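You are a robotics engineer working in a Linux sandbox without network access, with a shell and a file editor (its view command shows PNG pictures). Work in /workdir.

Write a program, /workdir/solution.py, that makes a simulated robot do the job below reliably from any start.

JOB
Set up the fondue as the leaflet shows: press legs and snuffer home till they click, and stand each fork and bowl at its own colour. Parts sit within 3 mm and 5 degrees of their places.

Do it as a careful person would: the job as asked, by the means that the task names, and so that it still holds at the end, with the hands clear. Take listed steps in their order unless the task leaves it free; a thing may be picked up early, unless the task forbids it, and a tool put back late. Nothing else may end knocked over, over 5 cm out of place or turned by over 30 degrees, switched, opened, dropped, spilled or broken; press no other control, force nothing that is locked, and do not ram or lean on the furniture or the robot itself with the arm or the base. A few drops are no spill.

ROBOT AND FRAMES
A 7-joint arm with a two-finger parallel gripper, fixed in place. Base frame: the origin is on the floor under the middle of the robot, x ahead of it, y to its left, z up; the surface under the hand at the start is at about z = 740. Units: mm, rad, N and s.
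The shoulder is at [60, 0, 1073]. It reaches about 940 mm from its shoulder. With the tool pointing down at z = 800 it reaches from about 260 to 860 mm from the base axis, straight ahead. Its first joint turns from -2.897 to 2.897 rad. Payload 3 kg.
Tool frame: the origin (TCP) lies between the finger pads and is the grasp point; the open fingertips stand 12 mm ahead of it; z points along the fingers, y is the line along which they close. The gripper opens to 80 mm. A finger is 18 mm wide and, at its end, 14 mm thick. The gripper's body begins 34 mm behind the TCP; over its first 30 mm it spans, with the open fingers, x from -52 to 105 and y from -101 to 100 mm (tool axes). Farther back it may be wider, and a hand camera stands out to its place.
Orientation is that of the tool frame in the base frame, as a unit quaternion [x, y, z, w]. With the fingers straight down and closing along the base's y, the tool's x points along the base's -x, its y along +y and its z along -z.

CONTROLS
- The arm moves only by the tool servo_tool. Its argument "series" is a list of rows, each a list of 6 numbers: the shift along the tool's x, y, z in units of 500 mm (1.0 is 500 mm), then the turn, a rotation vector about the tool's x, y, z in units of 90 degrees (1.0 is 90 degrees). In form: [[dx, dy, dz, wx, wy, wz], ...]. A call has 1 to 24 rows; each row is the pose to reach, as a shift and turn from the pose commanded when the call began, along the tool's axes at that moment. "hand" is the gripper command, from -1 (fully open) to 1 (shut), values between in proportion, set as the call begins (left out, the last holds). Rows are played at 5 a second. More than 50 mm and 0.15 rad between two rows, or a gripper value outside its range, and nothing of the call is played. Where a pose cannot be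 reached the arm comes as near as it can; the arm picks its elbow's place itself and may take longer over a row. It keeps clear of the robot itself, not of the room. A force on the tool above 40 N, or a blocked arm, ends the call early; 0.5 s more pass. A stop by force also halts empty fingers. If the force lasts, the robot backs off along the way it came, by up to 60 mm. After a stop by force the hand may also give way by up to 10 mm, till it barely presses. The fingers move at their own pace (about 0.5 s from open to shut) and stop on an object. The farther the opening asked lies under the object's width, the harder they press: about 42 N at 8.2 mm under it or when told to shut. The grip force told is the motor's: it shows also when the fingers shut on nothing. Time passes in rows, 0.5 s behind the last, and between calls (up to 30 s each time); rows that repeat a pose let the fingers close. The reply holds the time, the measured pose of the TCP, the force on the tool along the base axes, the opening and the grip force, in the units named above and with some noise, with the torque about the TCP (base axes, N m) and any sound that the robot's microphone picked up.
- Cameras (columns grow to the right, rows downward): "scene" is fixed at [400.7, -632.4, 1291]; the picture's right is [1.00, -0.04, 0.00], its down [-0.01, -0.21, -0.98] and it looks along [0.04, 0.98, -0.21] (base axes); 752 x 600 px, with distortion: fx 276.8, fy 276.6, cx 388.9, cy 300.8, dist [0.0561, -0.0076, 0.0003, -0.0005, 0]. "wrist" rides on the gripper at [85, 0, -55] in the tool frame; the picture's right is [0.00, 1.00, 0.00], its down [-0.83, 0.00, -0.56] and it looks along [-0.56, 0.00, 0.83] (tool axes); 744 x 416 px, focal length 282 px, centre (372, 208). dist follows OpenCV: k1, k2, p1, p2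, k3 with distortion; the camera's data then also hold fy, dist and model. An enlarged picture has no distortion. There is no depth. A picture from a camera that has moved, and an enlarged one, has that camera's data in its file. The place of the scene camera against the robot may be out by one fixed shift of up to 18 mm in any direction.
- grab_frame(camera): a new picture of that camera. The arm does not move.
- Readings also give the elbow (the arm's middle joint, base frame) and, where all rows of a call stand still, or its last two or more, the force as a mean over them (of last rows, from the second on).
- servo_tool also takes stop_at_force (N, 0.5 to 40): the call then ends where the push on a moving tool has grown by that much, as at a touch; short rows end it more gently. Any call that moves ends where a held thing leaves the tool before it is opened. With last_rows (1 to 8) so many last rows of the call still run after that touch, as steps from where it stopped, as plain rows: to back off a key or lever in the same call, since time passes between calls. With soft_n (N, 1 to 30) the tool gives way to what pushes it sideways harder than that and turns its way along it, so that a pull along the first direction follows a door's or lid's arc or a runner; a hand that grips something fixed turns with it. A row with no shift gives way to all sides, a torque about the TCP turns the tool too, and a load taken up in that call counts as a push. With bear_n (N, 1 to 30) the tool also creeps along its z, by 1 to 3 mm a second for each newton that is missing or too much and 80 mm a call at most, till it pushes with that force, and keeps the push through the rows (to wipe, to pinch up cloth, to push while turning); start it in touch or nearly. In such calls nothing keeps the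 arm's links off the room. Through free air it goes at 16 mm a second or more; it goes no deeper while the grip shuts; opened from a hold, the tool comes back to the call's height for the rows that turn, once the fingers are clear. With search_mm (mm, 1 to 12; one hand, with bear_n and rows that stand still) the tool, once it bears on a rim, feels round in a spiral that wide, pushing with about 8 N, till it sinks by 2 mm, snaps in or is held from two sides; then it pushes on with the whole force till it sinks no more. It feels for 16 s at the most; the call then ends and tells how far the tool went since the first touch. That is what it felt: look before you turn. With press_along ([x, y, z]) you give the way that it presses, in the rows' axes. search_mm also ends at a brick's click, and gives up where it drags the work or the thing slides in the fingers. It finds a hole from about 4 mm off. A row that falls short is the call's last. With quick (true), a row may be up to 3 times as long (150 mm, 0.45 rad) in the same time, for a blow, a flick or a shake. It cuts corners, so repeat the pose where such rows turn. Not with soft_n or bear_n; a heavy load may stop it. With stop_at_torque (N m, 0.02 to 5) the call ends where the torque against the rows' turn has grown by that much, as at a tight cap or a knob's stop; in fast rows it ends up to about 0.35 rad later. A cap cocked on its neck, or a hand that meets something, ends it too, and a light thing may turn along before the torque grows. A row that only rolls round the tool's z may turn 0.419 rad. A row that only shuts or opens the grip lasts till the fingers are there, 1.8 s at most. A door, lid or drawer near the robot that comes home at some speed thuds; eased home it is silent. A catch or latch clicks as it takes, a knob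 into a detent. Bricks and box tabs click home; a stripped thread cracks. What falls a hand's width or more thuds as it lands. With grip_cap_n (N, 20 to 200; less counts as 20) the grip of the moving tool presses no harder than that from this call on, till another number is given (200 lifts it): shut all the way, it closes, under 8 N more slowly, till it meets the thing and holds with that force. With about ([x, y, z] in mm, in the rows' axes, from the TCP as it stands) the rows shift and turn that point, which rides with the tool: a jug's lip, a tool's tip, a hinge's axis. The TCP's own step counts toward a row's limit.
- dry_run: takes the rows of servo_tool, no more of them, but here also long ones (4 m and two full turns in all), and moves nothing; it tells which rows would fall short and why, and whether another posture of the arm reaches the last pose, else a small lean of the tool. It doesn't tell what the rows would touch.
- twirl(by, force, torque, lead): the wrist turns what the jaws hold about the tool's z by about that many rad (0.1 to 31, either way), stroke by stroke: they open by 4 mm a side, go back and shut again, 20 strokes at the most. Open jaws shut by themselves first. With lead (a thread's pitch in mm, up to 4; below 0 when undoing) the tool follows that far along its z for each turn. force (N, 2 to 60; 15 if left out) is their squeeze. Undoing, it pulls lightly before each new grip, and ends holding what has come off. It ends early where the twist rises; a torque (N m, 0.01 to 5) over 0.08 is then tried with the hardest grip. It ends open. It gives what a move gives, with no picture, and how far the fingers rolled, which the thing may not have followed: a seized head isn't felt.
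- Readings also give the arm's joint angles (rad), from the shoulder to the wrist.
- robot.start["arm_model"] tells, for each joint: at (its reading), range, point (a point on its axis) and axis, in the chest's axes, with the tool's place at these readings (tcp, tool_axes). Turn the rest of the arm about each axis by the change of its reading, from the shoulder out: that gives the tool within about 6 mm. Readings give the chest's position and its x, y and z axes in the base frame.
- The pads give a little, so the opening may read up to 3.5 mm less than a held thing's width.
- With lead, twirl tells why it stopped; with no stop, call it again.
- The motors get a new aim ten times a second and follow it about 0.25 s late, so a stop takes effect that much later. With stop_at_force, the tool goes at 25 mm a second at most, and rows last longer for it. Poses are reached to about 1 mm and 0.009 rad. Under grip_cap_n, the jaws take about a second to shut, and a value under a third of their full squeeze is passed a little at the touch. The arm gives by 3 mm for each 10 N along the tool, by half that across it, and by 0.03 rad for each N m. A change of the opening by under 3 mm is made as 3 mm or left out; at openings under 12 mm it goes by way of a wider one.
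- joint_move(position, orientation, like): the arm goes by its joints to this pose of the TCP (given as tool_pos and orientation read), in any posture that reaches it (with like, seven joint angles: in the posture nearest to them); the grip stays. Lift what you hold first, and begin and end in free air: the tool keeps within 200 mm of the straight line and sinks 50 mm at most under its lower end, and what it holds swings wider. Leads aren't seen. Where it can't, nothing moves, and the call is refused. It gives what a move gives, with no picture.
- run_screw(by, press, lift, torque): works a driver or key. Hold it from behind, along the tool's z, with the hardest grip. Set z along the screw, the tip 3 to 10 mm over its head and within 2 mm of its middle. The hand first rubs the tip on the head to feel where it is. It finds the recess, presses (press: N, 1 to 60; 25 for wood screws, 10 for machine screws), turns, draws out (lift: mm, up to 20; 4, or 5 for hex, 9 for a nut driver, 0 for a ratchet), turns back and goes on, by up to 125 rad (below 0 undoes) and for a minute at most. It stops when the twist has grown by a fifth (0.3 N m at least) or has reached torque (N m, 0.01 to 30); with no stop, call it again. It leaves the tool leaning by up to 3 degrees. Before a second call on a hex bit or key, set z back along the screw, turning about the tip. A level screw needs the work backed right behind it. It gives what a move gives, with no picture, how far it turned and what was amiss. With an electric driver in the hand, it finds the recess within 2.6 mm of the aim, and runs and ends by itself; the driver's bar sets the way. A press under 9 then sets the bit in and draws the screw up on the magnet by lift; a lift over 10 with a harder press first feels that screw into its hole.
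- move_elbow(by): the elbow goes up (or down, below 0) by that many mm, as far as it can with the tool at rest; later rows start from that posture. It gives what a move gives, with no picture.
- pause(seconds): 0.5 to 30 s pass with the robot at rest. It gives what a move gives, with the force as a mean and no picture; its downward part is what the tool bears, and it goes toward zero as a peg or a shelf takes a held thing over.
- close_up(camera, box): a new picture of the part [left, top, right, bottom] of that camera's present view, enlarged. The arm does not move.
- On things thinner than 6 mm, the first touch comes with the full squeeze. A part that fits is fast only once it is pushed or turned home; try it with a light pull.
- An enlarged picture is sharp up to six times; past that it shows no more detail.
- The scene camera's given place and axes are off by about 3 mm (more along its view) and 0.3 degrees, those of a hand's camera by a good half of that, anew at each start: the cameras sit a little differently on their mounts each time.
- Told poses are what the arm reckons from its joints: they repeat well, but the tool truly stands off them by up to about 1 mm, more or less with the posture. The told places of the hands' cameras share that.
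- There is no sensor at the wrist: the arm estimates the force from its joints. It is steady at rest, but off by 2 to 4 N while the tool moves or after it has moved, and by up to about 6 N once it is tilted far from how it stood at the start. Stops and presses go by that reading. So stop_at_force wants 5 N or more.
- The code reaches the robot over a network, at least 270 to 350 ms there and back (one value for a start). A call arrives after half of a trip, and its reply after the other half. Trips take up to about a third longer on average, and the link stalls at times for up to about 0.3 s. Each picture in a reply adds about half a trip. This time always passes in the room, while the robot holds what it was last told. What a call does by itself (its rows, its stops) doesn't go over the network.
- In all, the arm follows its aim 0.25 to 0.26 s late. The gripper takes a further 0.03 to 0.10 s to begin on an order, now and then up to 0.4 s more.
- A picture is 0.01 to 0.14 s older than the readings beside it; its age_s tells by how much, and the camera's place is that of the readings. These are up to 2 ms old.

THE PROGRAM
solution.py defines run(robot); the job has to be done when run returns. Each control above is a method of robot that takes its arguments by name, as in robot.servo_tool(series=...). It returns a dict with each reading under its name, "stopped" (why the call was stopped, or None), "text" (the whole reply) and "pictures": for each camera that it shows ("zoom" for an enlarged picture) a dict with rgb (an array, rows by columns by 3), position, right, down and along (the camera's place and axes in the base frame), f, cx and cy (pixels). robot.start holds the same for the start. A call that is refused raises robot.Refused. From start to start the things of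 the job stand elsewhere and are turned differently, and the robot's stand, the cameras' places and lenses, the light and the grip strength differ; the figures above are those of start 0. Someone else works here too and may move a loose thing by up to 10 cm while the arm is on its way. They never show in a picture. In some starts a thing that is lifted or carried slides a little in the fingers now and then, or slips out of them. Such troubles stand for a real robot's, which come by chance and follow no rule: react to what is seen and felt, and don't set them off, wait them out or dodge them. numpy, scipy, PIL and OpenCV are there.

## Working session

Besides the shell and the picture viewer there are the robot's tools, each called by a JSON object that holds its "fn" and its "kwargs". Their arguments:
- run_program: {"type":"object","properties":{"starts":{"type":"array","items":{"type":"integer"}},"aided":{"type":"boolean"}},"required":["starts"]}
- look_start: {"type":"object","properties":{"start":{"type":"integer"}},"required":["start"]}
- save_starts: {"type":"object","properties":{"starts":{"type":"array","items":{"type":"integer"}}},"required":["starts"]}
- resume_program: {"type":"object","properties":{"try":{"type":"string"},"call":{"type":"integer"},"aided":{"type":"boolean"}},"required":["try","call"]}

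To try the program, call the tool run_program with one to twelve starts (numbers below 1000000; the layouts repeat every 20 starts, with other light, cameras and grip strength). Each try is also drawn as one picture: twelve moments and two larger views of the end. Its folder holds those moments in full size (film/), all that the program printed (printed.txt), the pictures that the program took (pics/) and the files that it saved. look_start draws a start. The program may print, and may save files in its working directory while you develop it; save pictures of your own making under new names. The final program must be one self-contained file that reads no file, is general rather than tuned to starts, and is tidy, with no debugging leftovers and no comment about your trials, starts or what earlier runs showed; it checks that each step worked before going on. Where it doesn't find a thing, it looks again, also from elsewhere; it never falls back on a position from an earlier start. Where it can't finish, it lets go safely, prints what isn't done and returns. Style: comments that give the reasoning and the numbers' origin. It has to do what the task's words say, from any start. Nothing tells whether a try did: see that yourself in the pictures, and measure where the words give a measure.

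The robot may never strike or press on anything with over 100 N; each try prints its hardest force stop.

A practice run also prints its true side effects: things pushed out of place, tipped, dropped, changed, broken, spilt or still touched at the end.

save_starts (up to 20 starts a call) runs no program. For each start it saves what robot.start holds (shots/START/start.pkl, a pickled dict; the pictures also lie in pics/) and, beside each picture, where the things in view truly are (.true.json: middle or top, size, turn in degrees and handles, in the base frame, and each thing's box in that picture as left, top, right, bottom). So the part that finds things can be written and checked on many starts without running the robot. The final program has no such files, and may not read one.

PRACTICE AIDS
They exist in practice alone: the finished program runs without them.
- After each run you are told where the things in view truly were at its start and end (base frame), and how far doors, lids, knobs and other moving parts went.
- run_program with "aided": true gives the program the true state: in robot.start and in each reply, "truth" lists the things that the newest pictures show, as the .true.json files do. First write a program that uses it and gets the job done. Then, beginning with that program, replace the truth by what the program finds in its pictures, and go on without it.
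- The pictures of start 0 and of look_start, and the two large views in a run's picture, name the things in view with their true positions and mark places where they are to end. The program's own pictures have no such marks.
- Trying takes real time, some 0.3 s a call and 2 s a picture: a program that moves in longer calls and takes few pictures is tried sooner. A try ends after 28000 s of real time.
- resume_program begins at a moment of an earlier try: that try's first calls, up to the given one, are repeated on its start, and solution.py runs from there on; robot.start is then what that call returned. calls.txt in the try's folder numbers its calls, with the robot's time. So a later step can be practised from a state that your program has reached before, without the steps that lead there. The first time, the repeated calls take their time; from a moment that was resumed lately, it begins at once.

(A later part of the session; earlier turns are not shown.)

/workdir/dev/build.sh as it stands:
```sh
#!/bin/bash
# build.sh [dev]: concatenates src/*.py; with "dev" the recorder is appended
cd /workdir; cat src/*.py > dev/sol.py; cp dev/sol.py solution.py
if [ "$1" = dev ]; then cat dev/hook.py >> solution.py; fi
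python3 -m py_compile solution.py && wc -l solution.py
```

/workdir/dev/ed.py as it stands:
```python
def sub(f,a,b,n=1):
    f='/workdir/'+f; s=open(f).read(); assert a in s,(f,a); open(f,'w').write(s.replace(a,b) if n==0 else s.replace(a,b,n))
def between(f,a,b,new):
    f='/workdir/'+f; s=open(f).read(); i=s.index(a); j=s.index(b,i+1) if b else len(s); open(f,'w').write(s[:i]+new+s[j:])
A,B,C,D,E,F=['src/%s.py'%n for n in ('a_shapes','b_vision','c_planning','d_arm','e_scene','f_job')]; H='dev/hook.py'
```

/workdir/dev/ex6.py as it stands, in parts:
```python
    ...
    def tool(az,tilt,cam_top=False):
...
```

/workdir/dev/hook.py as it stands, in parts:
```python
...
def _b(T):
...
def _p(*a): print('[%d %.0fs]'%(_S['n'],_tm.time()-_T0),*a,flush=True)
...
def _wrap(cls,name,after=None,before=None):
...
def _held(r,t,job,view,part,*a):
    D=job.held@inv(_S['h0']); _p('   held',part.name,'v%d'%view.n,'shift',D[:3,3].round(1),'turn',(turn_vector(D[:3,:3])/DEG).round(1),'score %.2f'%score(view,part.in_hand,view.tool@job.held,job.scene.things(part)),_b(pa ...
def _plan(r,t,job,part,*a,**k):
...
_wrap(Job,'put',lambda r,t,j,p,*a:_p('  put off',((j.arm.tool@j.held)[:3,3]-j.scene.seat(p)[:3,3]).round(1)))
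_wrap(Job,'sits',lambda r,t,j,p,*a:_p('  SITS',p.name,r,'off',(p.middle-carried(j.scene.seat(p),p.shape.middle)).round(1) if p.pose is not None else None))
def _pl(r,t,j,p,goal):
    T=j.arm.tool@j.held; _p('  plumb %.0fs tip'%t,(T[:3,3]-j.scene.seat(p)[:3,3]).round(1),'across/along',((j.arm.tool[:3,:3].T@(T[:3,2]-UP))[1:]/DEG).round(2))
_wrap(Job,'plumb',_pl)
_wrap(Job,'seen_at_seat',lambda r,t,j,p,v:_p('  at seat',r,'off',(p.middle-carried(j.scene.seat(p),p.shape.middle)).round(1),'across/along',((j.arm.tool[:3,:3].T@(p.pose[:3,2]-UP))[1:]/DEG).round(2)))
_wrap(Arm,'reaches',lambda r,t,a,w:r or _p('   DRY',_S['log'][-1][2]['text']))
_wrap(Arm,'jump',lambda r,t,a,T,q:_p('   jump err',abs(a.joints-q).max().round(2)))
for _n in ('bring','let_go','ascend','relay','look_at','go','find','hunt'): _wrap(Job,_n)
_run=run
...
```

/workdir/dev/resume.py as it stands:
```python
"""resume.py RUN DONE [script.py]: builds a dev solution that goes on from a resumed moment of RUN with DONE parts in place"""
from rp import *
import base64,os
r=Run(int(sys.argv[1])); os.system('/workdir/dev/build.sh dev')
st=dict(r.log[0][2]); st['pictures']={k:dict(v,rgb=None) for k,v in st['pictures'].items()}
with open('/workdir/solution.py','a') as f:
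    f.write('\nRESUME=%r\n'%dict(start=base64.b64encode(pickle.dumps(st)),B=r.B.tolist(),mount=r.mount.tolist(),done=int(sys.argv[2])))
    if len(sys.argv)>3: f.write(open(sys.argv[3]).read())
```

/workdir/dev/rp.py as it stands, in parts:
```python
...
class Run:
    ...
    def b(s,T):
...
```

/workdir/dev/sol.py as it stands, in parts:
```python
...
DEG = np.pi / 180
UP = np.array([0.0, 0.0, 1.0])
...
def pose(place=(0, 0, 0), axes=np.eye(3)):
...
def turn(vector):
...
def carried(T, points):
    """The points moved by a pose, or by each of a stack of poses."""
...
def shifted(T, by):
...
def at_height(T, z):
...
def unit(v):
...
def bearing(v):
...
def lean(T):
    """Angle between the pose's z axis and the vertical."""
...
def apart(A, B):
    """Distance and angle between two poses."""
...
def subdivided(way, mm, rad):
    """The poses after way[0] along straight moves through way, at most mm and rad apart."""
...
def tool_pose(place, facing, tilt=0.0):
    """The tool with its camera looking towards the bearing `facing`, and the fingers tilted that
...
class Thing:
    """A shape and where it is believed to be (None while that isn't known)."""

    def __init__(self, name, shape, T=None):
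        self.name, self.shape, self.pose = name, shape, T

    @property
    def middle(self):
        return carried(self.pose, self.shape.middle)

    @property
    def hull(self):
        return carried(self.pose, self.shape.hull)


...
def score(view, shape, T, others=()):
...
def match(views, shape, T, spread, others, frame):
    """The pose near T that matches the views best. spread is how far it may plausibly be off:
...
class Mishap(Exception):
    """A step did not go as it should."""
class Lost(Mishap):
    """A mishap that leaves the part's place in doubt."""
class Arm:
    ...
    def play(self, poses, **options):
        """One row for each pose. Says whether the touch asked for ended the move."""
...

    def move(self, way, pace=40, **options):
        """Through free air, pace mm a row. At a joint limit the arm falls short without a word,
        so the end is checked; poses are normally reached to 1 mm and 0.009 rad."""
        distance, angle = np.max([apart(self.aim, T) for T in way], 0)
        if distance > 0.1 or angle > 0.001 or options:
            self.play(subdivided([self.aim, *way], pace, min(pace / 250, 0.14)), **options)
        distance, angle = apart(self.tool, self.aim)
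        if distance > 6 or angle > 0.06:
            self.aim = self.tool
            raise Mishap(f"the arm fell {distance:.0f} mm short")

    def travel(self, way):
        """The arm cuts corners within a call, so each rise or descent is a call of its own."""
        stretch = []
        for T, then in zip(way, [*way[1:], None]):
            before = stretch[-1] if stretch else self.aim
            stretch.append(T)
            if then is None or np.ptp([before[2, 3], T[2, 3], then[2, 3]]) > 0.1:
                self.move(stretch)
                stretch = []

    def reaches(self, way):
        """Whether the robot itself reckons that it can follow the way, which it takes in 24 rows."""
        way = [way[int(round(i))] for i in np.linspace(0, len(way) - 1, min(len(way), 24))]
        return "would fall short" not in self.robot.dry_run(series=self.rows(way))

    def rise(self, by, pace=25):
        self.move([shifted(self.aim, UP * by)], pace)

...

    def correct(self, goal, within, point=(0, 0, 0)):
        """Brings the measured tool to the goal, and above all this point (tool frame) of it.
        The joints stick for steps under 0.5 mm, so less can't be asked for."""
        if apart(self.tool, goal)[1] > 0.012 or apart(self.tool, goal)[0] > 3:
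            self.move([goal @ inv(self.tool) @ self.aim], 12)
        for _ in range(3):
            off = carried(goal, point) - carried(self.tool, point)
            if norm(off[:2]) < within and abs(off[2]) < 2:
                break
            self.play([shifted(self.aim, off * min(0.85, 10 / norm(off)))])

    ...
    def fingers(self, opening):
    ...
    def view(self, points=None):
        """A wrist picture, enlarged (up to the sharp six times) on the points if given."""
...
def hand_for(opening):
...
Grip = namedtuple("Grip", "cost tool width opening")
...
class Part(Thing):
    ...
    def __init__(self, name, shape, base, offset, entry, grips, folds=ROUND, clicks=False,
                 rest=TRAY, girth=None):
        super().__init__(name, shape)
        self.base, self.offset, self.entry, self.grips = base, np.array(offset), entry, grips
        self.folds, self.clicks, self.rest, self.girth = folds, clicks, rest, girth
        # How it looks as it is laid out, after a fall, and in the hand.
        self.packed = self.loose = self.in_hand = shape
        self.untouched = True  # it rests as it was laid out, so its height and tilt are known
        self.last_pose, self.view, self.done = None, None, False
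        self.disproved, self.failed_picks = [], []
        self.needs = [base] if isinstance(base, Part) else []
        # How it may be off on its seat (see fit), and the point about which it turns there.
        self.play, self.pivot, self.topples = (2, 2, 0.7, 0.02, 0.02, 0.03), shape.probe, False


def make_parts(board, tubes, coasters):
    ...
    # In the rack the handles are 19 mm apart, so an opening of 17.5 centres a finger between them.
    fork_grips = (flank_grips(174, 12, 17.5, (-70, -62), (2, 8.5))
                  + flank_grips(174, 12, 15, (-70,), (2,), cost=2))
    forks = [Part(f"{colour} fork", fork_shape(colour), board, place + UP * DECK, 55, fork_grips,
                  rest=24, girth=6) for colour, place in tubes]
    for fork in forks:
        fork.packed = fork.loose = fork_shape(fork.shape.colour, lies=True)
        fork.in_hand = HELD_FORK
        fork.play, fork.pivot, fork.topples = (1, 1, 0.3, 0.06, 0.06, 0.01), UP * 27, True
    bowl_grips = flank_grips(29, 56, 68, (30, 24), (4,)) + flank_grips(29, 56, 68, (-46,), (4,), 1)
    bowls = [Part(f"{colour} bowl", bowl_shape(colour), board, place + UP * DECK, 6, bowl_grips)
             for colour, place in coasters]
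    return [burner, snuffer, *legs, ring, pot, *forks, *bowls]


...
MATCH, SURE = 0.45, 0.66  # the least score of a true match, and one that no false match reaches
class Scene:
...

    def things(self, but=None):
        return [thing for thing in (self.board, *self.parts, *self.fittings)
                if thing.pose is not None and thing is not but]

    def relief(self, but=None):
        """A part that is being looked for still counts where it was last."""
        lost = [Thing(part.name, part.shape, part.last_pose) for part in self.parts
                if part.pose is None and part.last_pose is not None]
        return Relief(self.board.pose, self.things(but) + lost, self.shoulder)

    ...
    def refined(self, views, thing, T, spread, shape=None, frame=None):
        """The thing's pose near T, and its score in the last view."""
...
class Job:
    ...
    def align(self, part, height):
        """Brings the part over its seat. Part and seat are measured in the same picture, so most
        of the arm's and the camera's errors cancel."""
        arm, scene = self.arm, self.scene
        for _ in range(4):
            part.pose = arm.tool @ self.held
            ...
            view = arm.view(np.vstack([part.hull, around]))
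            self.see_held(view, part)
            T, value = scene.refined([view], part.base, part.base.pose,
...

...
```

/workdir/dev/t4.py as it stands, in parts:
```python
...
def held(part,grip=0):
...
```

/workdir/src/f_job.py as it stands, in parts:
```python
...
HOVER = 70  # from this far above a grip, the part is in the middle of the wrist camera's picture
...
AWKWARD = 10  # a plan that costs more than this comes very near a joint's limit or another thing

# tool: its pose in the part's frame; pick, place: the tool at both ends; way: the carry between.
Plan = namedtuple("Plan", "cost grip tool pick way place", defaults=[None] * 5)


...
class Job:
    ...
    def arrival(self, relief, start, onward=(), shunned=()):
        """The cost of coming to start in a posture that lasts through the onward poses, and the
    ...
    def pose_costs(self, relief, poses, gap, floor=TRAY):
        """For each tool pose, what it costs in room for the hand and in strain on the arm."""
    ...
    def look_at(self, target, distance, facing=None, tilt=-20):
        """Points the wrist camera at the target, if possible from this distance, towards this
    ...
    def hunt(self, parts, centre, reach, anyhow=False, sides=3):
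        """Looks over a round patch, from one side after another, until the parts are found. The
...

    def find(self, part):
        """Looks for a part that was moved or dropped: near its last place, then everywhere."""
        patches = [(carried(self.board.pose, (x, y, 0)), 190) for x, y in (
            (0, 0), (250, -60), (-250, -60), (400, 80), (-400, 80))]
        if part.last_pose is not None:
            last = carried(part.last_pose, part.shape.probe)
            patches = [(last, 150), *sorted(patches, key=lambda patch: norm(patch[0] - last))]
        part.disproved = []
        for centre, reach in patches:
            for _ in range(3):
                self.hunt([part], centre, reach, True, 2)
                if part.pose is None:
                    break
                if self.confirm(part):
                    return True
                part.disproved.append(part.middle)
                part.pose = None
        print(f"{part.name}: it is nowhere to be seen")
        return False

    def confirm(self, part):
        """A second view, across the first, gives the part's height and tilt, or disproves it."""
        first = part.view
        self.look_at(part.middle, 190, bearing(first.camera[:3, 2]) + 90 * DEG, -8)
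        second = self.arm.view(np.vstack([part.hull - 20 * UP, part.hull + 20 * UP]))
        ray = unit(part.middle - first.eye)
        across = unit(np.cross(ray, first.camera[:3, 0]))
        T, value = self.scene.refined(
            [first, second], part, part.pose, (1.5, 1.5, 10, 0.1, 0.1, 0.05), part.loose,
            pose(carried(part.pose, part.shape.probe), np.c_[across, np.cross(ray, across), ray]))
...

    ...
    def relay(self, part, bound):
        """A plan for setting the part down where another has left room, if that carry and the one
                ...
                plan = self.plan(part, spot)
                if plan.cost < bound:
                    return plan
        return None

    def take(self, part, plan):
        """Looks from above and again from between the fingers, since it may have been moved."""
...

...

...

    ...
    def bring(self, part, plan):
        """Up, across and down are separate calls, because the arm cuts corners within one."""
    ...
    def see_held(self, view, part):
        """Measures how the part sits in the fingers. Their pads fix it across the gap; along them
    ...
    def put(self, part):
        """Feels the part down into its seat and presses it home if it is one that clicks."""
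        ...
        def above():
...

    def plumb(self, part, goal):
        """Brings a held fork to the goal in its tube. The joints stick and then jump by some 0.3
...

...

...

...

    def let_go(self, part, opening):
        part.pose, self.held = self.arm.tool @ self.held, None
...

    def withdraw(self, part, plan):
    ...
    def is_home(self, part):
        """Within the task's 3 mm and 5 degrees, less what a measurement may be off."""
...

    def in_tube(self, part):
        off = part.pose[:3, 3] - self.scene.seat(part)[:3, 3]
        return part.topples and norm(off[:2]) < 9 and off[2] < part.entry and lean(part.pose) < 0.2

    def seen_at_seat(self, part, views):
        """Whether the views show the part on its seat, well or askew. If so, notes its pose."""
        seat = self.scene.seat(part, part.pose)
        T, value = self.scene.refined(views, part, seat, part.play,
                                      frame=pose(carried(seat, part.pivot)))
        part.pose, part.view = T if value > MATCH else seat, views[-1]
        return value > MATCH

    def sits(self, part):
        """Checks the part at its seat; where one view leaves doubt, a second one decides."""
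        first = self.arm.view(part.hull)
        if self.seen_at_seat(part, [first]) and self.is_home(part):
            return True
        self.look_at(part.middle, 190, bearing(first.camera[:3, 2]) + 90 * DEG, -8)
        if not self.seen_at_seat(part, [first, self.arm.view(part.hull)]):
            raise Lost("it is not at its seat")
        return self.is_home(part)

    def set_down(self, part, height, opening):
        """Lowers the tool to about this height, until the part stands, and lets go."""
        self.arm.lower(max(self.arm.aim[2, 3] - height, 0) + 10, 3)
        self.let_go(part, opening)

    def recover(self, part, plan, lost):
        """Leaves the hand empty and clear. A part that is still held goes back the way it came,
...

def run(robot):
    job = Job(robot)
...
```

```bash
cd /workdir; grep -E 'LEANED|RESTS|TOP|ABOVE|CAGE|AFTER|MISHAP|STOP|Trace' runs/021*/printed.txt | cut -c1-170
```

```text
[24 608s]     servo_tool STOP stopped in row 12: the force on the tool changed by as much as was asked; t [] z 933.8 gap 10.8
[29 618s] LEANED tip [-4.  36.3 -6.6] lean 14.5 [([1.0, -6.2], 4, 10.0)]
[31 621s] RESTS tip [-0.8  2.6  0.2] lean 6.0 True [([1.0, -8.2], 6, 11.0)]
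[51 673s]     servo_tool STOP stopped in row 12: the force on the tool changed by as much as was asked; t [] z 933.3 gap 10.8
[54 680s] LEANED tip [-13.   34.8  -6.1] lean 15.1 [([2.6, -6.1], 4, 28.0)]
[56 684s] RESTS tip [-0.9  2.  -0.2] lean 5.9 True [([4.6, -7.1], 6, 28.0)]
[80 737s]     servo_tool STOP stopped in row 12: the force on the tool changed by as much as was asked; t [] z 933.7 gap 10.8
[83 743s] LEANED tip [-1.2  1.2  2.7] lean 3.9 [([2.9, -4.4], 4, 43.0)]
[85 746s] RESTS tip [-2.   0.6  0.1] lean 6.0 True [([5.9, -6.4], 6, 43.0)]
[87 749s] TOP white fork [np.float64(0.46526422387682914), np.float64(0.6798725809262615)]
[93 756s] ABOVE tip [-0.5  2.9  0.6] lean 6.2 True [([0.8, -7.8], 6, 11.0)]
[100 770s] CAGE white fork pinch gap 11.5 m -0.20 top in tool [ 3.8  4.4 -4.6] top 4.07 tip -2.35 0.85 [([0.8, -0.8], 2, 9.0)]
[104 780s] CAGE white fork 0.0 gap 12.6 m -0.20 top in tool [ 1.   4.4 -4.1] top 4.09 tip -2.39 0.83 [([-0.2, -0.8], 2, 9.0)]
[108 789s] CAGE white fork 0.5 gap 12.6 m 0.97 top in tool [ 1.8  4.2 -4.2] top 5.08 tip -2.29 0.84 [([-0.2, -1.8], 2, 9.0)]
[112 798s] CAGE white fork 1.0 gap 12.6 m 0.97 top in tool [ 1.7  4.2 -4.2] top 5.08 tip -2.32 0.85 [([-0.2, -1.8], 2, 9.0)]
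[116 808s] CAGE white fork 1.5 gap 12.6 m 0.97 top in tool [ 1.6  4.2 -4.1] top 5.09 tip -2.26 0.83 [([-0.2, -1.8], 2, 9.0)]
[120 817s] CAGE white fork 2.0 gap 12.6 m 1.92 top in tool [ 0.9  4.3 -4.2] top 6.09 tip -2.49 0.86 [([0.8, -1.8], 2, 9.0)]
[124 827s] CAGE white fork 1.5 gap 12.6 m 1.92 top in tool [ 1.   4.3 -4.3] top 6.09 tip -2.49 0.85 [([0.8, -1.8], 2, 9.0)]
[128 838s] CAGE white fork 1.0 gap 12.6 m 0.76 top in tool [ 1.9  4.3 -4.5] top 4.96 tip -2.47 0.84 [([-0.2, -1.8], 2, 9.0)]
[132 849s] CAGE white fork 0.5 gap 12.6 m 0.76 top in tool [ 2.1  4.3 -4.6] top 4.95 tip -2.48 0.84 [([-0.2, -1.8], 2, 9.0)]
[136 861s] CAGE white fork 0.0 gap 12.6 m -0.18 top in tool [ 1.1  4.2 -4.2] top 3.87 tip -2.61 0.84 [([-0.2, -0.8], 2, 9.0)]
[140 873s] CAGE white fork -0.5 gap 12.6 m -0.18 top in tool [ 1.2  4.2 -4.2] top 3.87 tip -2.57 0.83 [([-0.2, -0.8], 2, 9.0)]
[144 884s] CAGE white fork -1.0 gap 12.6 m -1.30 top in tool [ 1.4  4.3 -4.6] top 2.92 tip -2.72 0.84 [([-0.2, -0.8], 1, 8.0)]
[148 894s] CAGE white fork -1.5 gap 12.6 m -1.30 top in tool [ 1.2  4.3 -4.5] top 2.94 tip -2.73 0.83 [([-0.2, -0.8], 1, 9.0)]
[152 904s] CAGE white fork -2.0 gap 12.6 m -2.01 top in tool [ 0.8  0.2 -4.5] top -1.90 tip -2.39 0.81 [([-0.2, 2.2], 0, 8.0)]
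[156 912s] CAGE white fork -1.5 gap 12.6 m -1.37 top in tool [ 1.  -3.4 -4.6] top -4.68 tip -2.24 0.80 [([-0.2, 3.2], 1, 8.0)]
[160 921s] CAGE white fork -1.0 gap 12.6 m -1.37 top in tool [ 0.9  4.4 -4.6] top 3.03 tip -2.22 0.83 [([-0.2, -0.8], 1, 9.0)]
[164 932s] CAGE white fork -0.5 gap 12.6 m -0.13 top in tool [ 1.7  4.4 -4.3] top 4.16 tip -2.03 0.86 [([-0.2, -0.8], 2, 9.0)]
[168 941s] CAGE white fork 0.0 gap 12.6 m -0.13 top in tool [ 1.5  4.4 -4.2] top 4.16 tip -2.07 0.85 [([-0.2, -0.8], 2, 9.0)]
[171 949s] AFTER [([0.8, -8.8], 6, 9.0)]
[171 949s] TOP purple fork [np.float64(0.13290406564429205), np.float64(0.8095737304326459)]
[176 955s] ABOVE tip [-1.6  2.6  0.5] lean 6.1 True [([5.4, -5.9], 6, 30.0)]
[184 977s] CAGE purple fork pinch gap 11.5 m -0.28 top in tool [-12.8   1.1  -3.7] top 0.61 tip -1.26 0.65 [([-5.6, -2.9], 4, 34.0)]
[188 982s] CAGE purple fork 0.0 gap 13.7 m 0.38 top in tool [-12.6   0.2  -3.4] top 0.54 tip -1.37 0.69 [([-5.6, -2.9], 4, 34.0)]
[192 986s] CAGE purple fork 0.5 gap 13.7 m 0.38 top in tool [-12.8   0.2  -3.3] top 0.54 tip -1.34 0.67 [([-5.6, -2.9], 4, 34.0)]
[196 991s] CAGE purple fork 1.0 gap 13.7 m 0.89 top in tool [-13.4  -0.3  -3.6] top 0.59 tip -1.24 0.64 [([-5.6, -2.9], 4, 34.0)]
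[200 996s] CAGE purple fork 1.5 gap 13.7 m 1.25 top in tool [-13.6  -0.   -3.8] top 1.16 tip -0.95 0.62 [([-5.6, -3.9], 5, 34.0)]
[204 1000s] CAGE purple fork 2.0 gap 13.7 m 2.80 top in tool [-14.1  -1.5  -3.6] top 1.28 tip -0.89 0.68 [([-5.6, -3.9], 5, 34.0)]
[208 1004s] CAGE purple fork 1.5 gap 13.7 m 1.50 top in tool [-14.4  -0.3  -3.8] top 1.17 tip -0.94 0.62 [([-5.6, -3.9], 5, 34.0)]
[212 1008s] CAGE purple fork 1.0 gap 13.7 m 0.75 top in tool [-14.7   0.3  -3.6] top 0.97 tip -1.03 0.67 [([-5.6, -3.9], 5, 34.0)]
[216 1013s] CAGE purple fork 0.5 gap 13.7 m 0.47 top in tool [-14.1   0.7  -4. ] top 1.08 tip -1.04 0.67 [([-5.6, -3.9], 5, 34.0)]
[220 1018s] CAGE purple fork 0.0 gap 13.7 m 0.50 top in tool [-14.    0.6  -4.1] top 1.05 tip -1.14 0.66 [([-5.6, -3.9], 5, 34.0)]
[224 1023s] CAGE purple fork -0.5 gap 13.7 m -1.06 top in tool [-13.9   2.3  -3.8] top 1.13 tip -0.88 0.63 [([-5.6, -3.9], 5, 34.0)]
[228 1027s] CAGE purple fork -1.0 gap 13.7 m -1.06 top in tool [-13.7   2.3  -4. ] top 1.13 tip -0.87 0.61 [([-5.6, -3.9], 5, 34.0)]
[232 1031s] CAGE purple fork -1.5 gap 13.7 m -1.06 top in tool [-13.5   2.2  -4. ] top 1.11 tip -0.87 0.64 [([-5.6, -3.9], 5, 34.0)]
[236 1035s] CAGE purple fork -2.0 gap 13.7 m -1.83 top in tool [-14.1   3.2  -4.2] top 1.19 tip -0.75 0.64 [([-5.6, -3.9], 5, 34.0)]
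[240 1040s] CAGE purple fork -1.5 gap 13.7 m -1.97 top in tool [-13.6   3.2  -4.4] top 1.17 tip -0.79 0.66 [([-5.6, -3.9], 5, 34.0)]
[244 1045s] CAGE purple fork -1.0 gap 13.7 m -0.61 top in tool [-13.7   1.9  -4.2] top 1.21 tip -0.88 0.64 [([-5.6, -3.9], 5, 34.0)]
[248 1050s] CAGE purple fork -0.5 gap 13.7 m -0.55 top in tool [-13.4   1.9  -4.4] top 1.21 tip -0.86 0.64 [([-5.6, -3.9], 5, 34.0)]
[252 1054s] CAGE purple fork 0.0 gap 13.7 m 0.14 top in tool [-13.5   1.3  -4.4] top 1.39 tip -0.73 0.63 [([-5.6, -3.9], 5, 34.0)]
[255 1058s] AFTER [([-5.6, -3.9], 5, 34.0)]
[255 1058s] TOP yellow fork [np.float64(0.06968935898983529), np.float64(0.8727884370871027)]
[261 1064s] ABOVE tip [-1.9  2.4  0.7] lean 6.0 True [([6.9, -3.4], 6, 44.0)]
[270 1086s] CAGE yellow fork pinch gap 11.5 m 0.11 top in tool [-12.1   0.6  -3.7] top 0.74 tip 1.00 0.72 [([-4.1, -5.4], 4, 48.0)]
[274 1091s] CAGE yellow fork 0.0 gap 12.6 m 0.11 top in tool [-13.8  -2.   -3.6] top -1.87 tip 0.60 0.73 [([-6.1, -4.4], 5, 47.0)]
[278 1095s] CAGE yellow fork 0.5 gap 12.6 m 0.11 top in tool [-13.8  -2.   -3.6] top -1.87 tip 0.60 0.73 [([-6.1, -4.4], 5, 47.0)]
[282 1099s] CAGE yellow fork 1.0 gap 12.6 m 1.37 top in tool [-14.5  -1.2  -3.3] top 0.13 tip 0.08 0.74 [([-5.1, -5.4], 5, 47.0)]
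[286 1103s] CAGE yellow fork 1.5 gap 12.6 m 1.37 top in tool [-13.9  -1.2  -3.7] top 0.13 tip 0.07 0.74 [([-5.1, -5.4], 5, 47.0)]
[290 1108s] CAGE yellow fork 2.0 gap 12.6 m 2.02 top in tool [-15.   -1.7  -3.1] top 0.26 tip 0.10 0.74 [([-5.1, -5.4], 5, 47.0)]
[294 1112s] CAGE yellow fork 1.5 gap 12.6 m 2.02 top in tool [-14.8  -1.7  -3.3] top 0.26 tip 0.08 0.74 [([-5.1, -5.4], 5, 47.0)]
[298 1116s] CAGE yellow fork 1.0 gap 12.6 m 0.33 top in tool [-14.3   0.   -3.7] top 0.32 tip 0.32 0.74 [([-5.1, -5.4], 5, 47.0)]
[302 1120s] CAGE yellow fork 0.5 gap 12.6 m 0.33 top in tool [-14.8   0.   -3.3] top 0.31 tip 0.33 0.75 [([-5.1, -5.4], 5, 47.0)]
[306 1124s] CAGE yellow fork 0.0 gap 12.6 m 0.33 top in tool [-13.9   0.   -3.9] top 0.33 tip 0.31 0.72 [([-5.1, -5.4], 5, 47.0)]
[310 1129s] CAGE yellow fork -0.5 gap 12.6 m -0.33 top in tool [-14.3   0.5  -3.1] top 0.22 tip 0.13 0.74 [([-5.1, -5.4], 5, 47.0)]
[314 1134s] CAGE yellow fork -1.0 gap 12.6 m -0.79 top in tool [-14.5   1.   -3.8] top 0.15 tip 0.03 0.71 [([-5.1, -5.4], 5, 47.0)]
[318 1138s] CAGE yellow fork -1.5 gap 12.6 m -1.60 top in tool [-13.9   1.5  -3.6] top -0.12 tip -0.17 0.71 [([-5.1, -5.4], 5, 47.0)]
[322 1142s] CAGE yellow fork -2.0 gap 12.6 m -1.88 top in tool [-13.6   1.8  -3.8] top -0.13 tip -0.19 0.73 [([-5.1, -5.4], 5, 47.0)]
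[326 1146s] CAGE yellow fork -1.5 gap 12.6 m -1.88 top in tool [-13.7   1.8  -3.7] top -0.14 tip -0.05 0.72 [([-5.1, -5.4], 5, 47.0)]
[330 1151s] CAGE yellow fork -1.0 gap 12.6 m -0.87 top in tool [-15.2   1.1  -3.5] top 0.21 tip 0.10 0.73 [([-5.1, -5.4], 5, 47.0)]
[334 1155s] CAGE yellow fork -0.5 gap 12.6 m -0.87 top in tool [-14.8   1.1  -3.7] top 0.20 tip 0.12 0.71 [([-5.1, -5.4], 5, 47.0)]
[338 1159s] CAGE yellow fork 0.0 gap 12.6 m 0.68 top in tool [-15.3  -0.3  -3.3] top 0.31 tip 0.29 0.72 [([-5.1, -5.4], 5, 47.0)]
[341 1162s] AFTER [([-5.1, -5.4], 5, 47.0)]
```

```bash
cd /workdir && awk -F'[][ ]' '$2>=2872 && $2<=2922' runs/020*/printed.txt | cut -c1-230 | head -60; dev/x <<'E'
from rp import *
r=Run(20)
tp=lambda d:pose(d['tool_pos'],Rotation.from_quat(d['orientation']).as_matrix())
for n in range(2912,2923):
    k,kw,d=r.log[n]
    print(n,k,len(kw.get('series',[])),r.b(tp(d)) if 'tool_pos' in d else '',d.get('joint angles'),d.get('elbow'),(d.get('stopped') or '')[:60],d.get('wrist_force'))
print(r.log[2921][2]['text'])
E
```

```text
[2872 7936s]    see red bowl v2872 (-68.0 -81.3 19.9 lean 0.4 yaw -1) score 0.94 moved [-0.  -0.2 -0.1]
[2872 7936s]   at seat True off [ 0.1 -0.3 -0.1] across/along [-0.36  0.  ]
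[2872 7936s]   SITS red bowl True off [ 0.1 -0.3 -0.1]
[2872 7937s] PLAN white fork (97.8 69.7 20.6 lean 4.9 yaw 53) 0.4s cost 1.31 grip 0.25 pick (93.7 55.9 194.0 lean 111.4 yaw -175) end (98.6 67.4 261.0 lean 110.0 yaw 172) n 2
[2876 7942s]    see white fork v2876 (98.2 70.2 20.3 lean 5.0 yaw 53) score 0.79 moved [2.9 0.7 0.3]
[2876 7942s]   at seat True off [-5.6 -2.7 -0.1] across/along [-4.78  1.26]
[2879 7949s]    see white fork v2879 (94.9 70.7 21.0 lean 4.8 yaw 54) score 0.36 moved [0.9 3.3 1. ]
[2879 7949s]   at seat False off [0. 0. 0.] across/along [-0.01 -0.  ]
[2879 7949s] MISHAP in take it is not between the fingers
[2887 7961s]    cand white fork v2887 3.5s (-58.4 -101.3 58.7 lean 100.1 yaw 141) 0.57 | (-46.1 -109.5 59.9 lean 100.2 yaw 146) 0.52 | (-7.6 -129.6 55.5 lean 101.7 yaw 159) 0.20
[2888 7965s]    cand white fork v2888 0.7s (-115.1 1.5 80.0 lean 108.2 yaw 105) 0.86 | (-69.7 -84.9 71.7 lean 106.5 yaw 134) 0.68 | (-60.0 -96.5 69.7 lean 105.3 yaw 141) 0.27
[2893 7972s]    see white fork v2893 (-114.5 0.8 75.3 lean 106.1 yaw 105) score 0.00 moved [-0.1 -1.  -4.7]
[2898 7983s]    cand white fork v2898 5.3s (-157.4 163.0 12.9 lean 83.5 yaw 98) 0.27 | (339.3 132.5 3.5 lean 84.2 yaw -102) 0.24 | (344.6 134.7 0.0 lean 87.7 yaw -105) 0.23
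[2899 7989s]    cand white fork v2899 2.1s (70.5 172.3 63.0 lean 100.9 yaw -90) 0.45 | (52.2 197.4 9.9 lean 92.9 yaw -84) 0.41 | (21.1 143.9 94.6 lean 113.6 yaw -101) 0.24
[2900 7995s]    cand white fork v2900 3.2s (163.6 115.2 85.0 lean 108.2 yaw 100) 0.23 | (359.6 139.7 20.7 lean 88.2 yaw -96) 0.16 | (347.4 111.9 30.0 lean 91.3 yaw -130) 0.13
[2904 8004s]    cand white fork v2904 4.2s (14.0 -138.4 56.0 lean 99.0 yaw 157) 0.53 | (10.0 -146.7 87.3 lean 101.9 yaw 157) 0.48 | (8.0 -153.4 55.2 lean 100.4 yaw 157) 0.48
[2905 8009s]    cand white fork v2905 1.2s (136.1 161.4 13.6 lean 85.8 yaw -22) 0.37 | (12.6 -140.8 49.1 lean 95.9 yaw 158) 0.28 | (139.9 172.2 27.4 lean 89.9 yaw -22) 0.11
[2909 8017s]    jump err 0.06
[2912 8023s]    cand white fork v2912 3.4s (120.7 -84.0 69.3 lean 104.7 yaw 173) 0.33 | (72.3 120.9 51.0 lean 100.2 yaw 28) 0.30 | (146.0 140.5 26.6 lean 96.6 yaw 10) 0.29
[2913 8028s]    cand white fork v2913 1.8s (156.4 141.6 5.4 lean 83.4 yaw -0) 0.25 | (144.8 -93.4 24.3 lean 91.4 yaw 175) 0.21 | (244.9 -71.3 34.9 lean 99.2 yaw -157) 0.20
[2914 8030s]    cand white fork v2914 0.4s 
[2917 8039s]    cand white fork v2917 3.2s (144.1 -63.9 37.6 lean 94.4 yaw 174) 0.44 | (242.0 -49.8 66.7 lean 103.7 yaw -146) 0.39 | (263.6 -33.4 66.8 lean 103.6 yaw -138) 0.35
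[2918 8044s]    cand white fork v2918 1.8s (161.2 -89.5 10.0 lean 89.3 yaw 179) 0.61 | (166.1 119.7 -4.7 lean 79.2 yaw -5) 0.55 | (296.8 -5.4 7.7 lean 89.7 yaw -127) 0.51
[2921 8053s]     servo_tool STOP stopped in row 3: the force on the tool passed its limit at 81 N (the readi [] z 931.2 gap 79.9
[2921 8053s] MISHAP in go stopped in row 3: the force on the tool passed its limit at 81 N (the readings are from after the stop)
[2921 8053s] PLAN white fork (161.2 -89.5 10.0 lean 89.3 yaw 179) NONE 0.1s
[2921 8053s] PLAN white fork (161.2 -89.5 10.0 lean 89.3 yaw 179) NONE 0.1s
[2921 8054s] PLAN white fork (161.2 -89.5 10.0 lean 89.3 yaw 179) NONE 0.1s
2912 grab_frame 0  None None  None
2913 close_up 0  None None  None
2914 close_up 0  None None  None
2915 dry_run 1  None None  None
2916 servo_tool 15 (-21.1 -1.9 231.5 lean 160.0 yaw 0.1) [0.047, 0.079, 0.761, 2.278, -0.531, 0.887, -1.197] [142.0, 60.9, 1383.0]  [2.9, 0.4, 1.6]
2917 grab_frame 0  None None  None
2918 close_up 0  None None  None
2919 dry_run 3  None None  None
2920 servo_tool 9 (172.2 22.4 228.2 lean 175.9 yaw 59.9) [-0.33, 0.36, 0.761, 1.969, -0.274, 0.995, -2.838] [237.2, -0.0, 1347.9]  [2.7, 2.6, -0.3]
2921 servo_tool 3 (173.4 31.8 190.8 lean 175.7 yaw 60.0) [-0.328, 0.438, 0.745, 1.993, -0.295, 0.873, -2.833] [256.9, -8.0, 1334.0] stopped in row 3: the force on the tool passed its limit at  [2.1, 2.1, 2.8]
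2922 dry_run 3  None None  None
t: 4233.5
tool_pos: [612.7, 226.0, 931.2]
orientation: [0.991, 0.131, -0.024, -0.029]
wrist_force: [2.1, 2.1, 2.8]
moment: [0.03, 0.15, -0.01]
finger_gap: 79.9
grasp_force: 0.1
joint angles: [-0.328, 0.438, 0.745, 1.993, -0.295, 0.873, -2.833]
elbow: [256.9, -8.0, 1334.0]
joints allow a turn about the tool's z of: [5.236, -1.222]
chest position: [0.4, 0.3, 1073.0]
chest axes: [[1.0, 0.0001, -0.0002], [-0.0001, 1.0, -0.0003], [0.0002, 0.0003, 1.0]]
stops so far: 1, the hardest at 81 N
stopped in row 3: the force on the tool passed its limit at 81 N (the readings are from after the stop); the commanded pose is now the measured one
```

```bash
cd /workdir && cp -r src /tmp/src_v021 && dev/x <<'E'
from ed import *
between(D,'    def move(','    def reaches(','''    def move(self, way, pace=40, **options):
        """Through free air, pace mm a row. At a joint limit the arm falls short without a word,
        so the end is checked; poses are normally reached to 1 mm and 0.009 rad."""
        distance, angle = np.max([apart(self.aim, T) for T in way], 0)
        if (distance > 0.1 or angle > 0.001) and self.play(
                subdivided([self.aim, *way], pace, min(pace / 250, 0.14)), **options):
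            self.rise(20)
            raise Mishap("the hand met something")
        distance, angle = apart(self.tool, self.aim)
        if distance > 6 or angle > 0.06:
            self.aim = self.tool
            raise Mishap(f"the arm fell {distance:.0f} mm short")

    def travel(self, way):
        """The arm cuts corners within a call, so each rise or descent is a call of its own.
        Straight descents lead in among the things, and stop at a touch."""
        stretch = []
        for T, then in zip(way, [*way[1:], None]):
            before = stretch[-1] if stretch else self.aim
            stretch.append(T)
            if then is None or np.ptp([before[2, 3], T[2, 3], then[2, 3]]) > 0.1:
                if unit(T[:3, 3] - self.aim[:3, 3])[2] < -0.999:
                    self.move(stretch, 15, stop_at_force=15)
                else:
                    self.move(stretch)
                stretch = []

''')
sub(E,'''                if part.pose is None and part.last_pose is not None]''','''                if part.last_pose is not None]''')
between(F,'    def find(','    def confirm(','''    def find(self, part):
        """Looks for a part that was moved or dropped: near its last place, then everywhere."""
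        patches = [(carried(self.board.pose, (x, y, 0)), 190) for x, y in (
            (0, 0), (250, -60), (-250, -60), (400, 80), (-400, 80))]
        if part.last_pose is not None:
            last = carried(part.last_pose, part.shape.probe)
            patches = [(last, 150), *sorted(patches, key=lambda patch: norm(patch[0] - last))]
            if norm(last[:2] - self.scene.seat(part)[:2, 3]) < 30:
                part.pose = self.scene.seat(part, part.last_pose)
                with suppress(Mishap):
                    self.look_at(part.middle, 190, tilt=-8)
                    self.check(part, lambda part: False)
                    return True
        part.pose, part.disproved = None, []
        for centre, reach in patches:
            for _ in range(3):
                with suppress(Mishap):
                    self.hunt([part], centre, reach, True, 2)
                if part.pose is None:
                    break
                with suppress(Mishap):
                    if self.confirm(part):
                        return True
                part.disproved.append(part.middle)
                part.pose = None
        print(f"{part.name}: it is nowhere to be seen")
        return False

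''')
sub(F,'''    def take(self, part, plan):''','''    def righting_plan(self, part):
        """A grip from above on the end of a fork in its tube, closing along the way it leans."""
        relief, best = self.scene.relief(part), Plan(np.inf)
        facing = bearing(part.pose[2]) + 90 * DEG if lean(part.pose) > 2 * DEG else 0
        for angle in np.array([0, 180, 20, 200, -20, 160, 40, 220, -40, 140]) * DEG:
            grip = Grip(4 * abs(np.sin(angle)), tool_pose(UP * 201, facing + angle), 12, 24)
            pick, place = (T @ grip.tool for T in (part.pose, self.scene.seat(part, part.pose)))
            cost = (grip.cost + 0.1 * apart(pick, self.arm.aim)[1]
                    + self.pose_costs(relief, np.array([pick, place]), grip.opening).sum())
            if cost < best.cost:
                cost += self.arrival(relief, shifted(pick, UP * HOVER), [pick, place])[0]
            if cost < best.cost:
                best = Plan(cost, grip, grip.tool, pick, [], place)
        return best

    def take(self, part, plan):''')
between(F,'    def plumb(','    def let_go(','''    def tip_over(self, part):
        """A fork that is let go from the side nearly always topples onto its tube's rim, across
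        the line through its two points. A little lean chooses the side with more room."""
        foot = shifted(self.arm.tool @ self.held, UP * 1.5)
        tops = np.array([carried(fork.pose if self.in_tube(fork) else self.scene.seat(fork),
                                 UP * 210) for fork in self.scene.forks if fork is not part])
        goal = max((foot @ pose(axes=turn((angle * DEG, 0, 0))) for angle in (-2, 2)),
                   key=lambda T: norm(tops - carried(T, UP * 210), axis=1).min())
        self.arm.move([goal @ inv(self.held)], 4)

    def right(self, part):
        """A toppled fork leans by 6 degrees, more than the task allows. It stays on its points
        only within some 0.25 degrees of plumb, which is finer than the arm can aim. So it is set
        in the middle of its tube and caged between the pads, 1 mm wider than its handle. If it
        follows a pad when they open, the cage is shifted the other way and closed again."""
        arm, seat = self.arm, self.scene.seat(part, part.pose)
        arm.rise(2)
        for _ in range(3):
            arm.correct(shifted(seat, UP * 1.5) @ inv(self.held), 0.6, self.held[:3, 3], 0.005)
            self.see_held(arm.view(part.hull), part)
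            if norm(part.pose[:2, 3] - seat[:2, 3]) < 1.2 and lean(part.pose) < 0.6 * DEG:
                break
        self.let_go(part, 21)
        for _ in range(12):
            if not self.seen_at_seat(part, [arm.view(part.hull)]):
                raise Lost("it is not between the fingers")
            x, y, _ = carried(inv(arm.tool) @ part.pose, UP * 201)
            if abs(y) < 3 or abs(x) > 8:  # it stands, or it has left the pads sideways
                break
            away = -np.sign(y) * unit(arm.tool[:3, 1] * (1, 1, 0))
            to_tip = (part.pose[:3, 3] - arm.tool[:3, 3]) @ away
            arm.play([shifted(arm.aim, away * np.clip(to_tip, 0.6, 2))] * 2, hand=hand_for(13))
            arm.fingers(21)
        arm.fingers(25)

''')
between(F,'    def in_tube(','    def set_down(','''    def in_tube(self, part):
        if part.pose is None or part not in self.scene.forks:
            return False
        off = part.pose[:3, 3] - self.scene.seat(part)[:3, 3]
        return norm(off[:2]) < 9 and off[2] < part.entry and lean(part.pose) < 0.2

    def seen_at_seat(self, part, views):
        """Whether the views show the part on its seat, well or askew. If so, notes its pose."""
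        seat = self.scene.seat(part, part.pose)
        T, value = self.scene.refined(views, part, seat, part.play,
                                      frame=pose(carried(seat, part.pivot)))
        if value > MATCH:
            part.pose, part.view = T, views[-1]
        return value > MATCH

    def check(self, part, suffices):
        """Looks at the part on its seat; where one view leaves doubt, a second one decides."""
        first = self.arm.view(part.hull)
        if self.seen_at_seat(part, [first]) and suffices(part):
            return True
        self.look_at(part.middle, 190, bearing(first.camera[:3, 2]) + 90 * DEG, -8)
        if not self.seen_at_seat(part, [first, self.arm.view(part.hull)]):
            raise Lost("it is not at its seat")
        return suffices(part)

''')
between(F,'    def recover(','def run(','''    def take_back(self, part, plan):
        """A part that is still held goes back the way it came, unless it stands in its tube."""
        arm = self.arm
        part.pose = arm.tool @ self.held
        if self.in_tube(part) or not plan.way:
            return self.let_go(part, plan.grip.opening)
        way, height = [plan.way[0], *subdivided(plan.way, 30, 0.12)], plan.way[0][2, 3]
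        back = way[np.argmin([apart(T, arm.aim)[0] for T in way])::-1]
        with suppress(Mishap):
            arm.move([at_height(arm.aim, height)], 15)
            arm.move([*back, at_height(self.picked_at, height)], 30)
        return self.set_down(part, self.picked_at[2, 3], plan.grip.opening)

    def recover(self, part, plan, lost):
        """Leaves the hand empty and clear after a mishap."""
        arm = self.arm
        if self.held is not None and arm.gap > 0.8:
            with suppress(Mishap):
                self.take_back(part, plan)
        if self.held is not None:
            part.pose, self.held, lost = arm.tool @ self.held, None, True
        if lost and part.pose is not None:
            part.last_pose, part.pose = part.pose, None
        if plan.grip:
            part.failed_picks.append(plan.pick)
            with suppress(Mishap):
                arm.fingers(max(plan.grip.opening, arm.gap))
                arm.rise(HOVER, 15)
                arm.fingers(80)

    def place(self, part, plan):
        """From the grip to where the plan ends, and lets go there."""
        if not plan.way:
            return self.right(part)
        self.bring(part, plan)
        if plan.relay:
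            return self.set_down(part, plan.place[2, 3], plan.grip.opening)
        self.put(part)
        if part in self.scene.forks:
            self.tip_over(part)
        return self.let_go(part, plan.grip.width + 8)

    def install(self, part, suffices):
        """Goes through the cycle until the part's pose suffices. One that clicks has to have
        been pressed home, however well it seems to sit."""
        for _ in range(6):
            plan = Plan(np.inf)
            try:
                if part.pose is None and not self.find(part):
                    return False
                part.last_pose = None
                if suffices(part) and not part.clicks:
                    return True
                plan = (self.righting_plan(part) if self.in_tube(part)
                        else self.plan(part, self.scene.seat(part)))
                if plan.cost > AWKWARD:
                    plan = self.relay(part, plan.cost - 3) or plan
                if not plan.grip:
                    print(f"{part.name}: no grip takes it to its seat")
                    return False
                self.take(part, plan)
                self.place(part, plan)
                self.withdraw(part, plan)
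                if not plan.relay and self.check(part, suffices):
                    return True
            except (Mishap, self.arm.robot.Refused) as mishap:
                print(f"{part.name}: {mishap}")
                self.recover(part, plan, isinstance(mishap, Lost))
        return False

    def review(self):
        """Later work may have toppled a fork or nudged a bowl or the pot, so these are checked
        again from above. The hand ends there, clear of everything."""
        for part in self.scene.parts[7:]:
            if part.done:
                try:
                    self.look_at(self.board.middle + UP * 60, 300, bearing(self.board.pose[:3, 1]))
                    part.done = self.check(part, self.is_home)
                except Lost:
                    part.last_pose, part.pose, part.done = part.pose, None, False

    def finish(self):
        """All forks go into their tubes before any is righted, the last one first, as it has the
        most room. A part that can't be set up is left out, and so is whatever rests on it."""
        parts, forks = self.scene.parts, self.scene.forks
        steps = [*((part, self.is_home) for part in parts[:8]),
                 *((fork, self.in_tube) for fork in forks),
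                 *((part, self.is_home) for part in forks[::-1] + parts[14:])]
        for _ in range(3):
            for part, suffices in steps:
                if not part.done and all(other.done for other in part.needs):
                    part.done = self.install(part, suffices) and self.is_home(part)
            self.review()
            if all(part.done for part in parts):
                return


''')
sub(F,'''# tool: its pose in the part's frame; pick, place: the tool at both ends; way: the carry between.
Plan = namedtuple("Plan", "cost grip tool pick way place", defaults=[None] * 5)''','''# tool: its pose in the part's frame; pick, place: the tool at both ends; way: the carry between
# (empty for righting a fork); relay: whether it ends on a tray instead of at the seat.
Plan = namedtuple("Plan", "cost grip tool pick way place relay", defaults=[None] * 6)''')
sub(F,'''                if plan.cost < bound:
                    return plan
''','''                if plan.cost < bound:
                    return plan._replace(relay=True)
''')
sub(D,'''    def correct(self, goal, within, point=(0, 0, 0)):''','''    def correct(self, goal, within, point=(0, 0, 0), angle=0.012):''')
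sub(D,'''[1] > 0.012 or''','''[1] > angle or''')
sub(E,'''self.play, self.pivot, self.topples = (2, 2, 0.7, 0.02, 0.02, 0.03), shape.probe, False''','''self.play, self.pivot = (2, 2, 0.7, 0.02, 0.02, 0.03), shape.probe''')
sub(E,'''fork.play, fork.pivot, fork.topples = (1, 1, 0.3, 0.06, 0.06, 0.01), UP * 27, True''','''fork.play, fork.pivot = (1, 1, 0.3, 0.06, 0.06, 0.01), UP * 27''')
sub(E,'''    def things(self, but=None):''','''    @property
    def forks(self):
        return self.parts[8:14]

    def things(self, but=None):''')
# hook
sub(H,"_wrap(Job,'sits',lambda r,t,j,p,*a:","_wrap(Job,'check',lambda r,t,j,p,*a:")
between(H,"def _pl(r,t,j,p,goal):","_wrap(Job,'seen_at_seat'","_wrap(Job,'righting_plan',lambda r,t,j,p:_p('PLANR',p.name,_b(p.pose),'%.1fs cost %.2f'%(t,r.cost),_b(r.pick)))\n")
sub(H,"'across/along',((j.arm.tool[:3,:3].T@(p.pose[:3,2]-UP))[1:]/DEG).round(2)))","'lean %.1f'%(lean(p.pose)/DEG),*(('tip',(p.pose[:3,3]-j.scene.seat(p)[:3,3]).round(1),'top in tool',carried(inv(j.arm.tool)@p.pose,UP*201).round(1),'tcp-tip %.1f'%((j.arm.tool[:3,3]-p.pose[:3,3])@unit(j.arm.tool[:3,1]*(1,1,0)))) if p in j.scene.forks else ())))")
sub(H,"for _n in ('bring',","for _n in ('right','tip_over','bring',")
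E
grep -n "topples\|sits(" src/*.py dev/hook.py; dev/build.sh dev; sed -n '/def see_held/,/def align/p' src/f_job.py
```

```text
src/f_job.py:437:        """A fork that is let go from the side nearly always topples onto its tube's rim, across
1864 solution.py
    def see_held(self, view, part):
        """Measures how the part sits in the fingers. Their pads fix it across the gap; along them
        it may have slid and pitched."""
        others, frame = self.scene.things(part), view.tool
        found = [match([view], part.in_hand, frame @ self.held, spread, others, frame)
                 for spread in ((1, 0.4, 1, 0.01, 0.015, 0.01), (3, 0.5, 5, 0.03, 0.08, 0.04))]
        values = [score(view, part.in_hand, T, others) + bonus for T, bonus in zip(found, (0.06, 0))]
        if max(values) > 0.6 * MATCH:
            self.held = inv(frame) @ found[np.argmax(values)]
        part.pose = frame @ self.held

    def align(self, part, height):
```

```bash
cd /workdir && dev/x <<'E'
from ed import *
between(F,'    def see_held(','    def align(','''    def see_held(self, view, part, shape):
        """Measures how the part sits in the fingers. Their pads fix it across the gap; along them
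        it may have slid and pitched, but that has to match clearly better to be believed."""
        others, frame = self.scene.things(part), view.tool
        found = [match([view], shape, frame @ self.held, spread, others, frame)
                 for spread in ((1, 0.4, 1, 0.01, 0.015, 0.01), (3, 0.5, 5, 0.03, 0.08, 0.04))]
        values = [score(view, shape, T, others) + bonus for T, bonus in zip(found, (0.06, 0))]
        if max(values) > 0.6 * MATCH:
            self.held = inv(frame) @ found[np.argmax(values)]
        part.pose = frame @ self.held

''')
sub(F,'self.see_held(view, part)','self.see_held(view, part, part.in_hand)')
sub(F,'self.see_held(arm.view(part.hull), part)','self.see_held(arm.view(part.hull), part, part.shape)')
sub(F,'''            arm.correct(shifted(seat, UP * 1.5) @ inv(self.held), 0.6, self.held[:3, 3], 0.005)
''','''            arm.correct(shifted(seat, UP * 1.5) @ inv(self.held), 0.6, self.held[:3, 3], 0.005)
            part.pose = arm.tool @ self.held
''')
sub(H,"score(view,part.in_hand,view.tool@job.held","score(view,a[0],view.tool@job.held")
E
cd dev && python3 resume.py 12 7
```

```text
1865 solution.py
```

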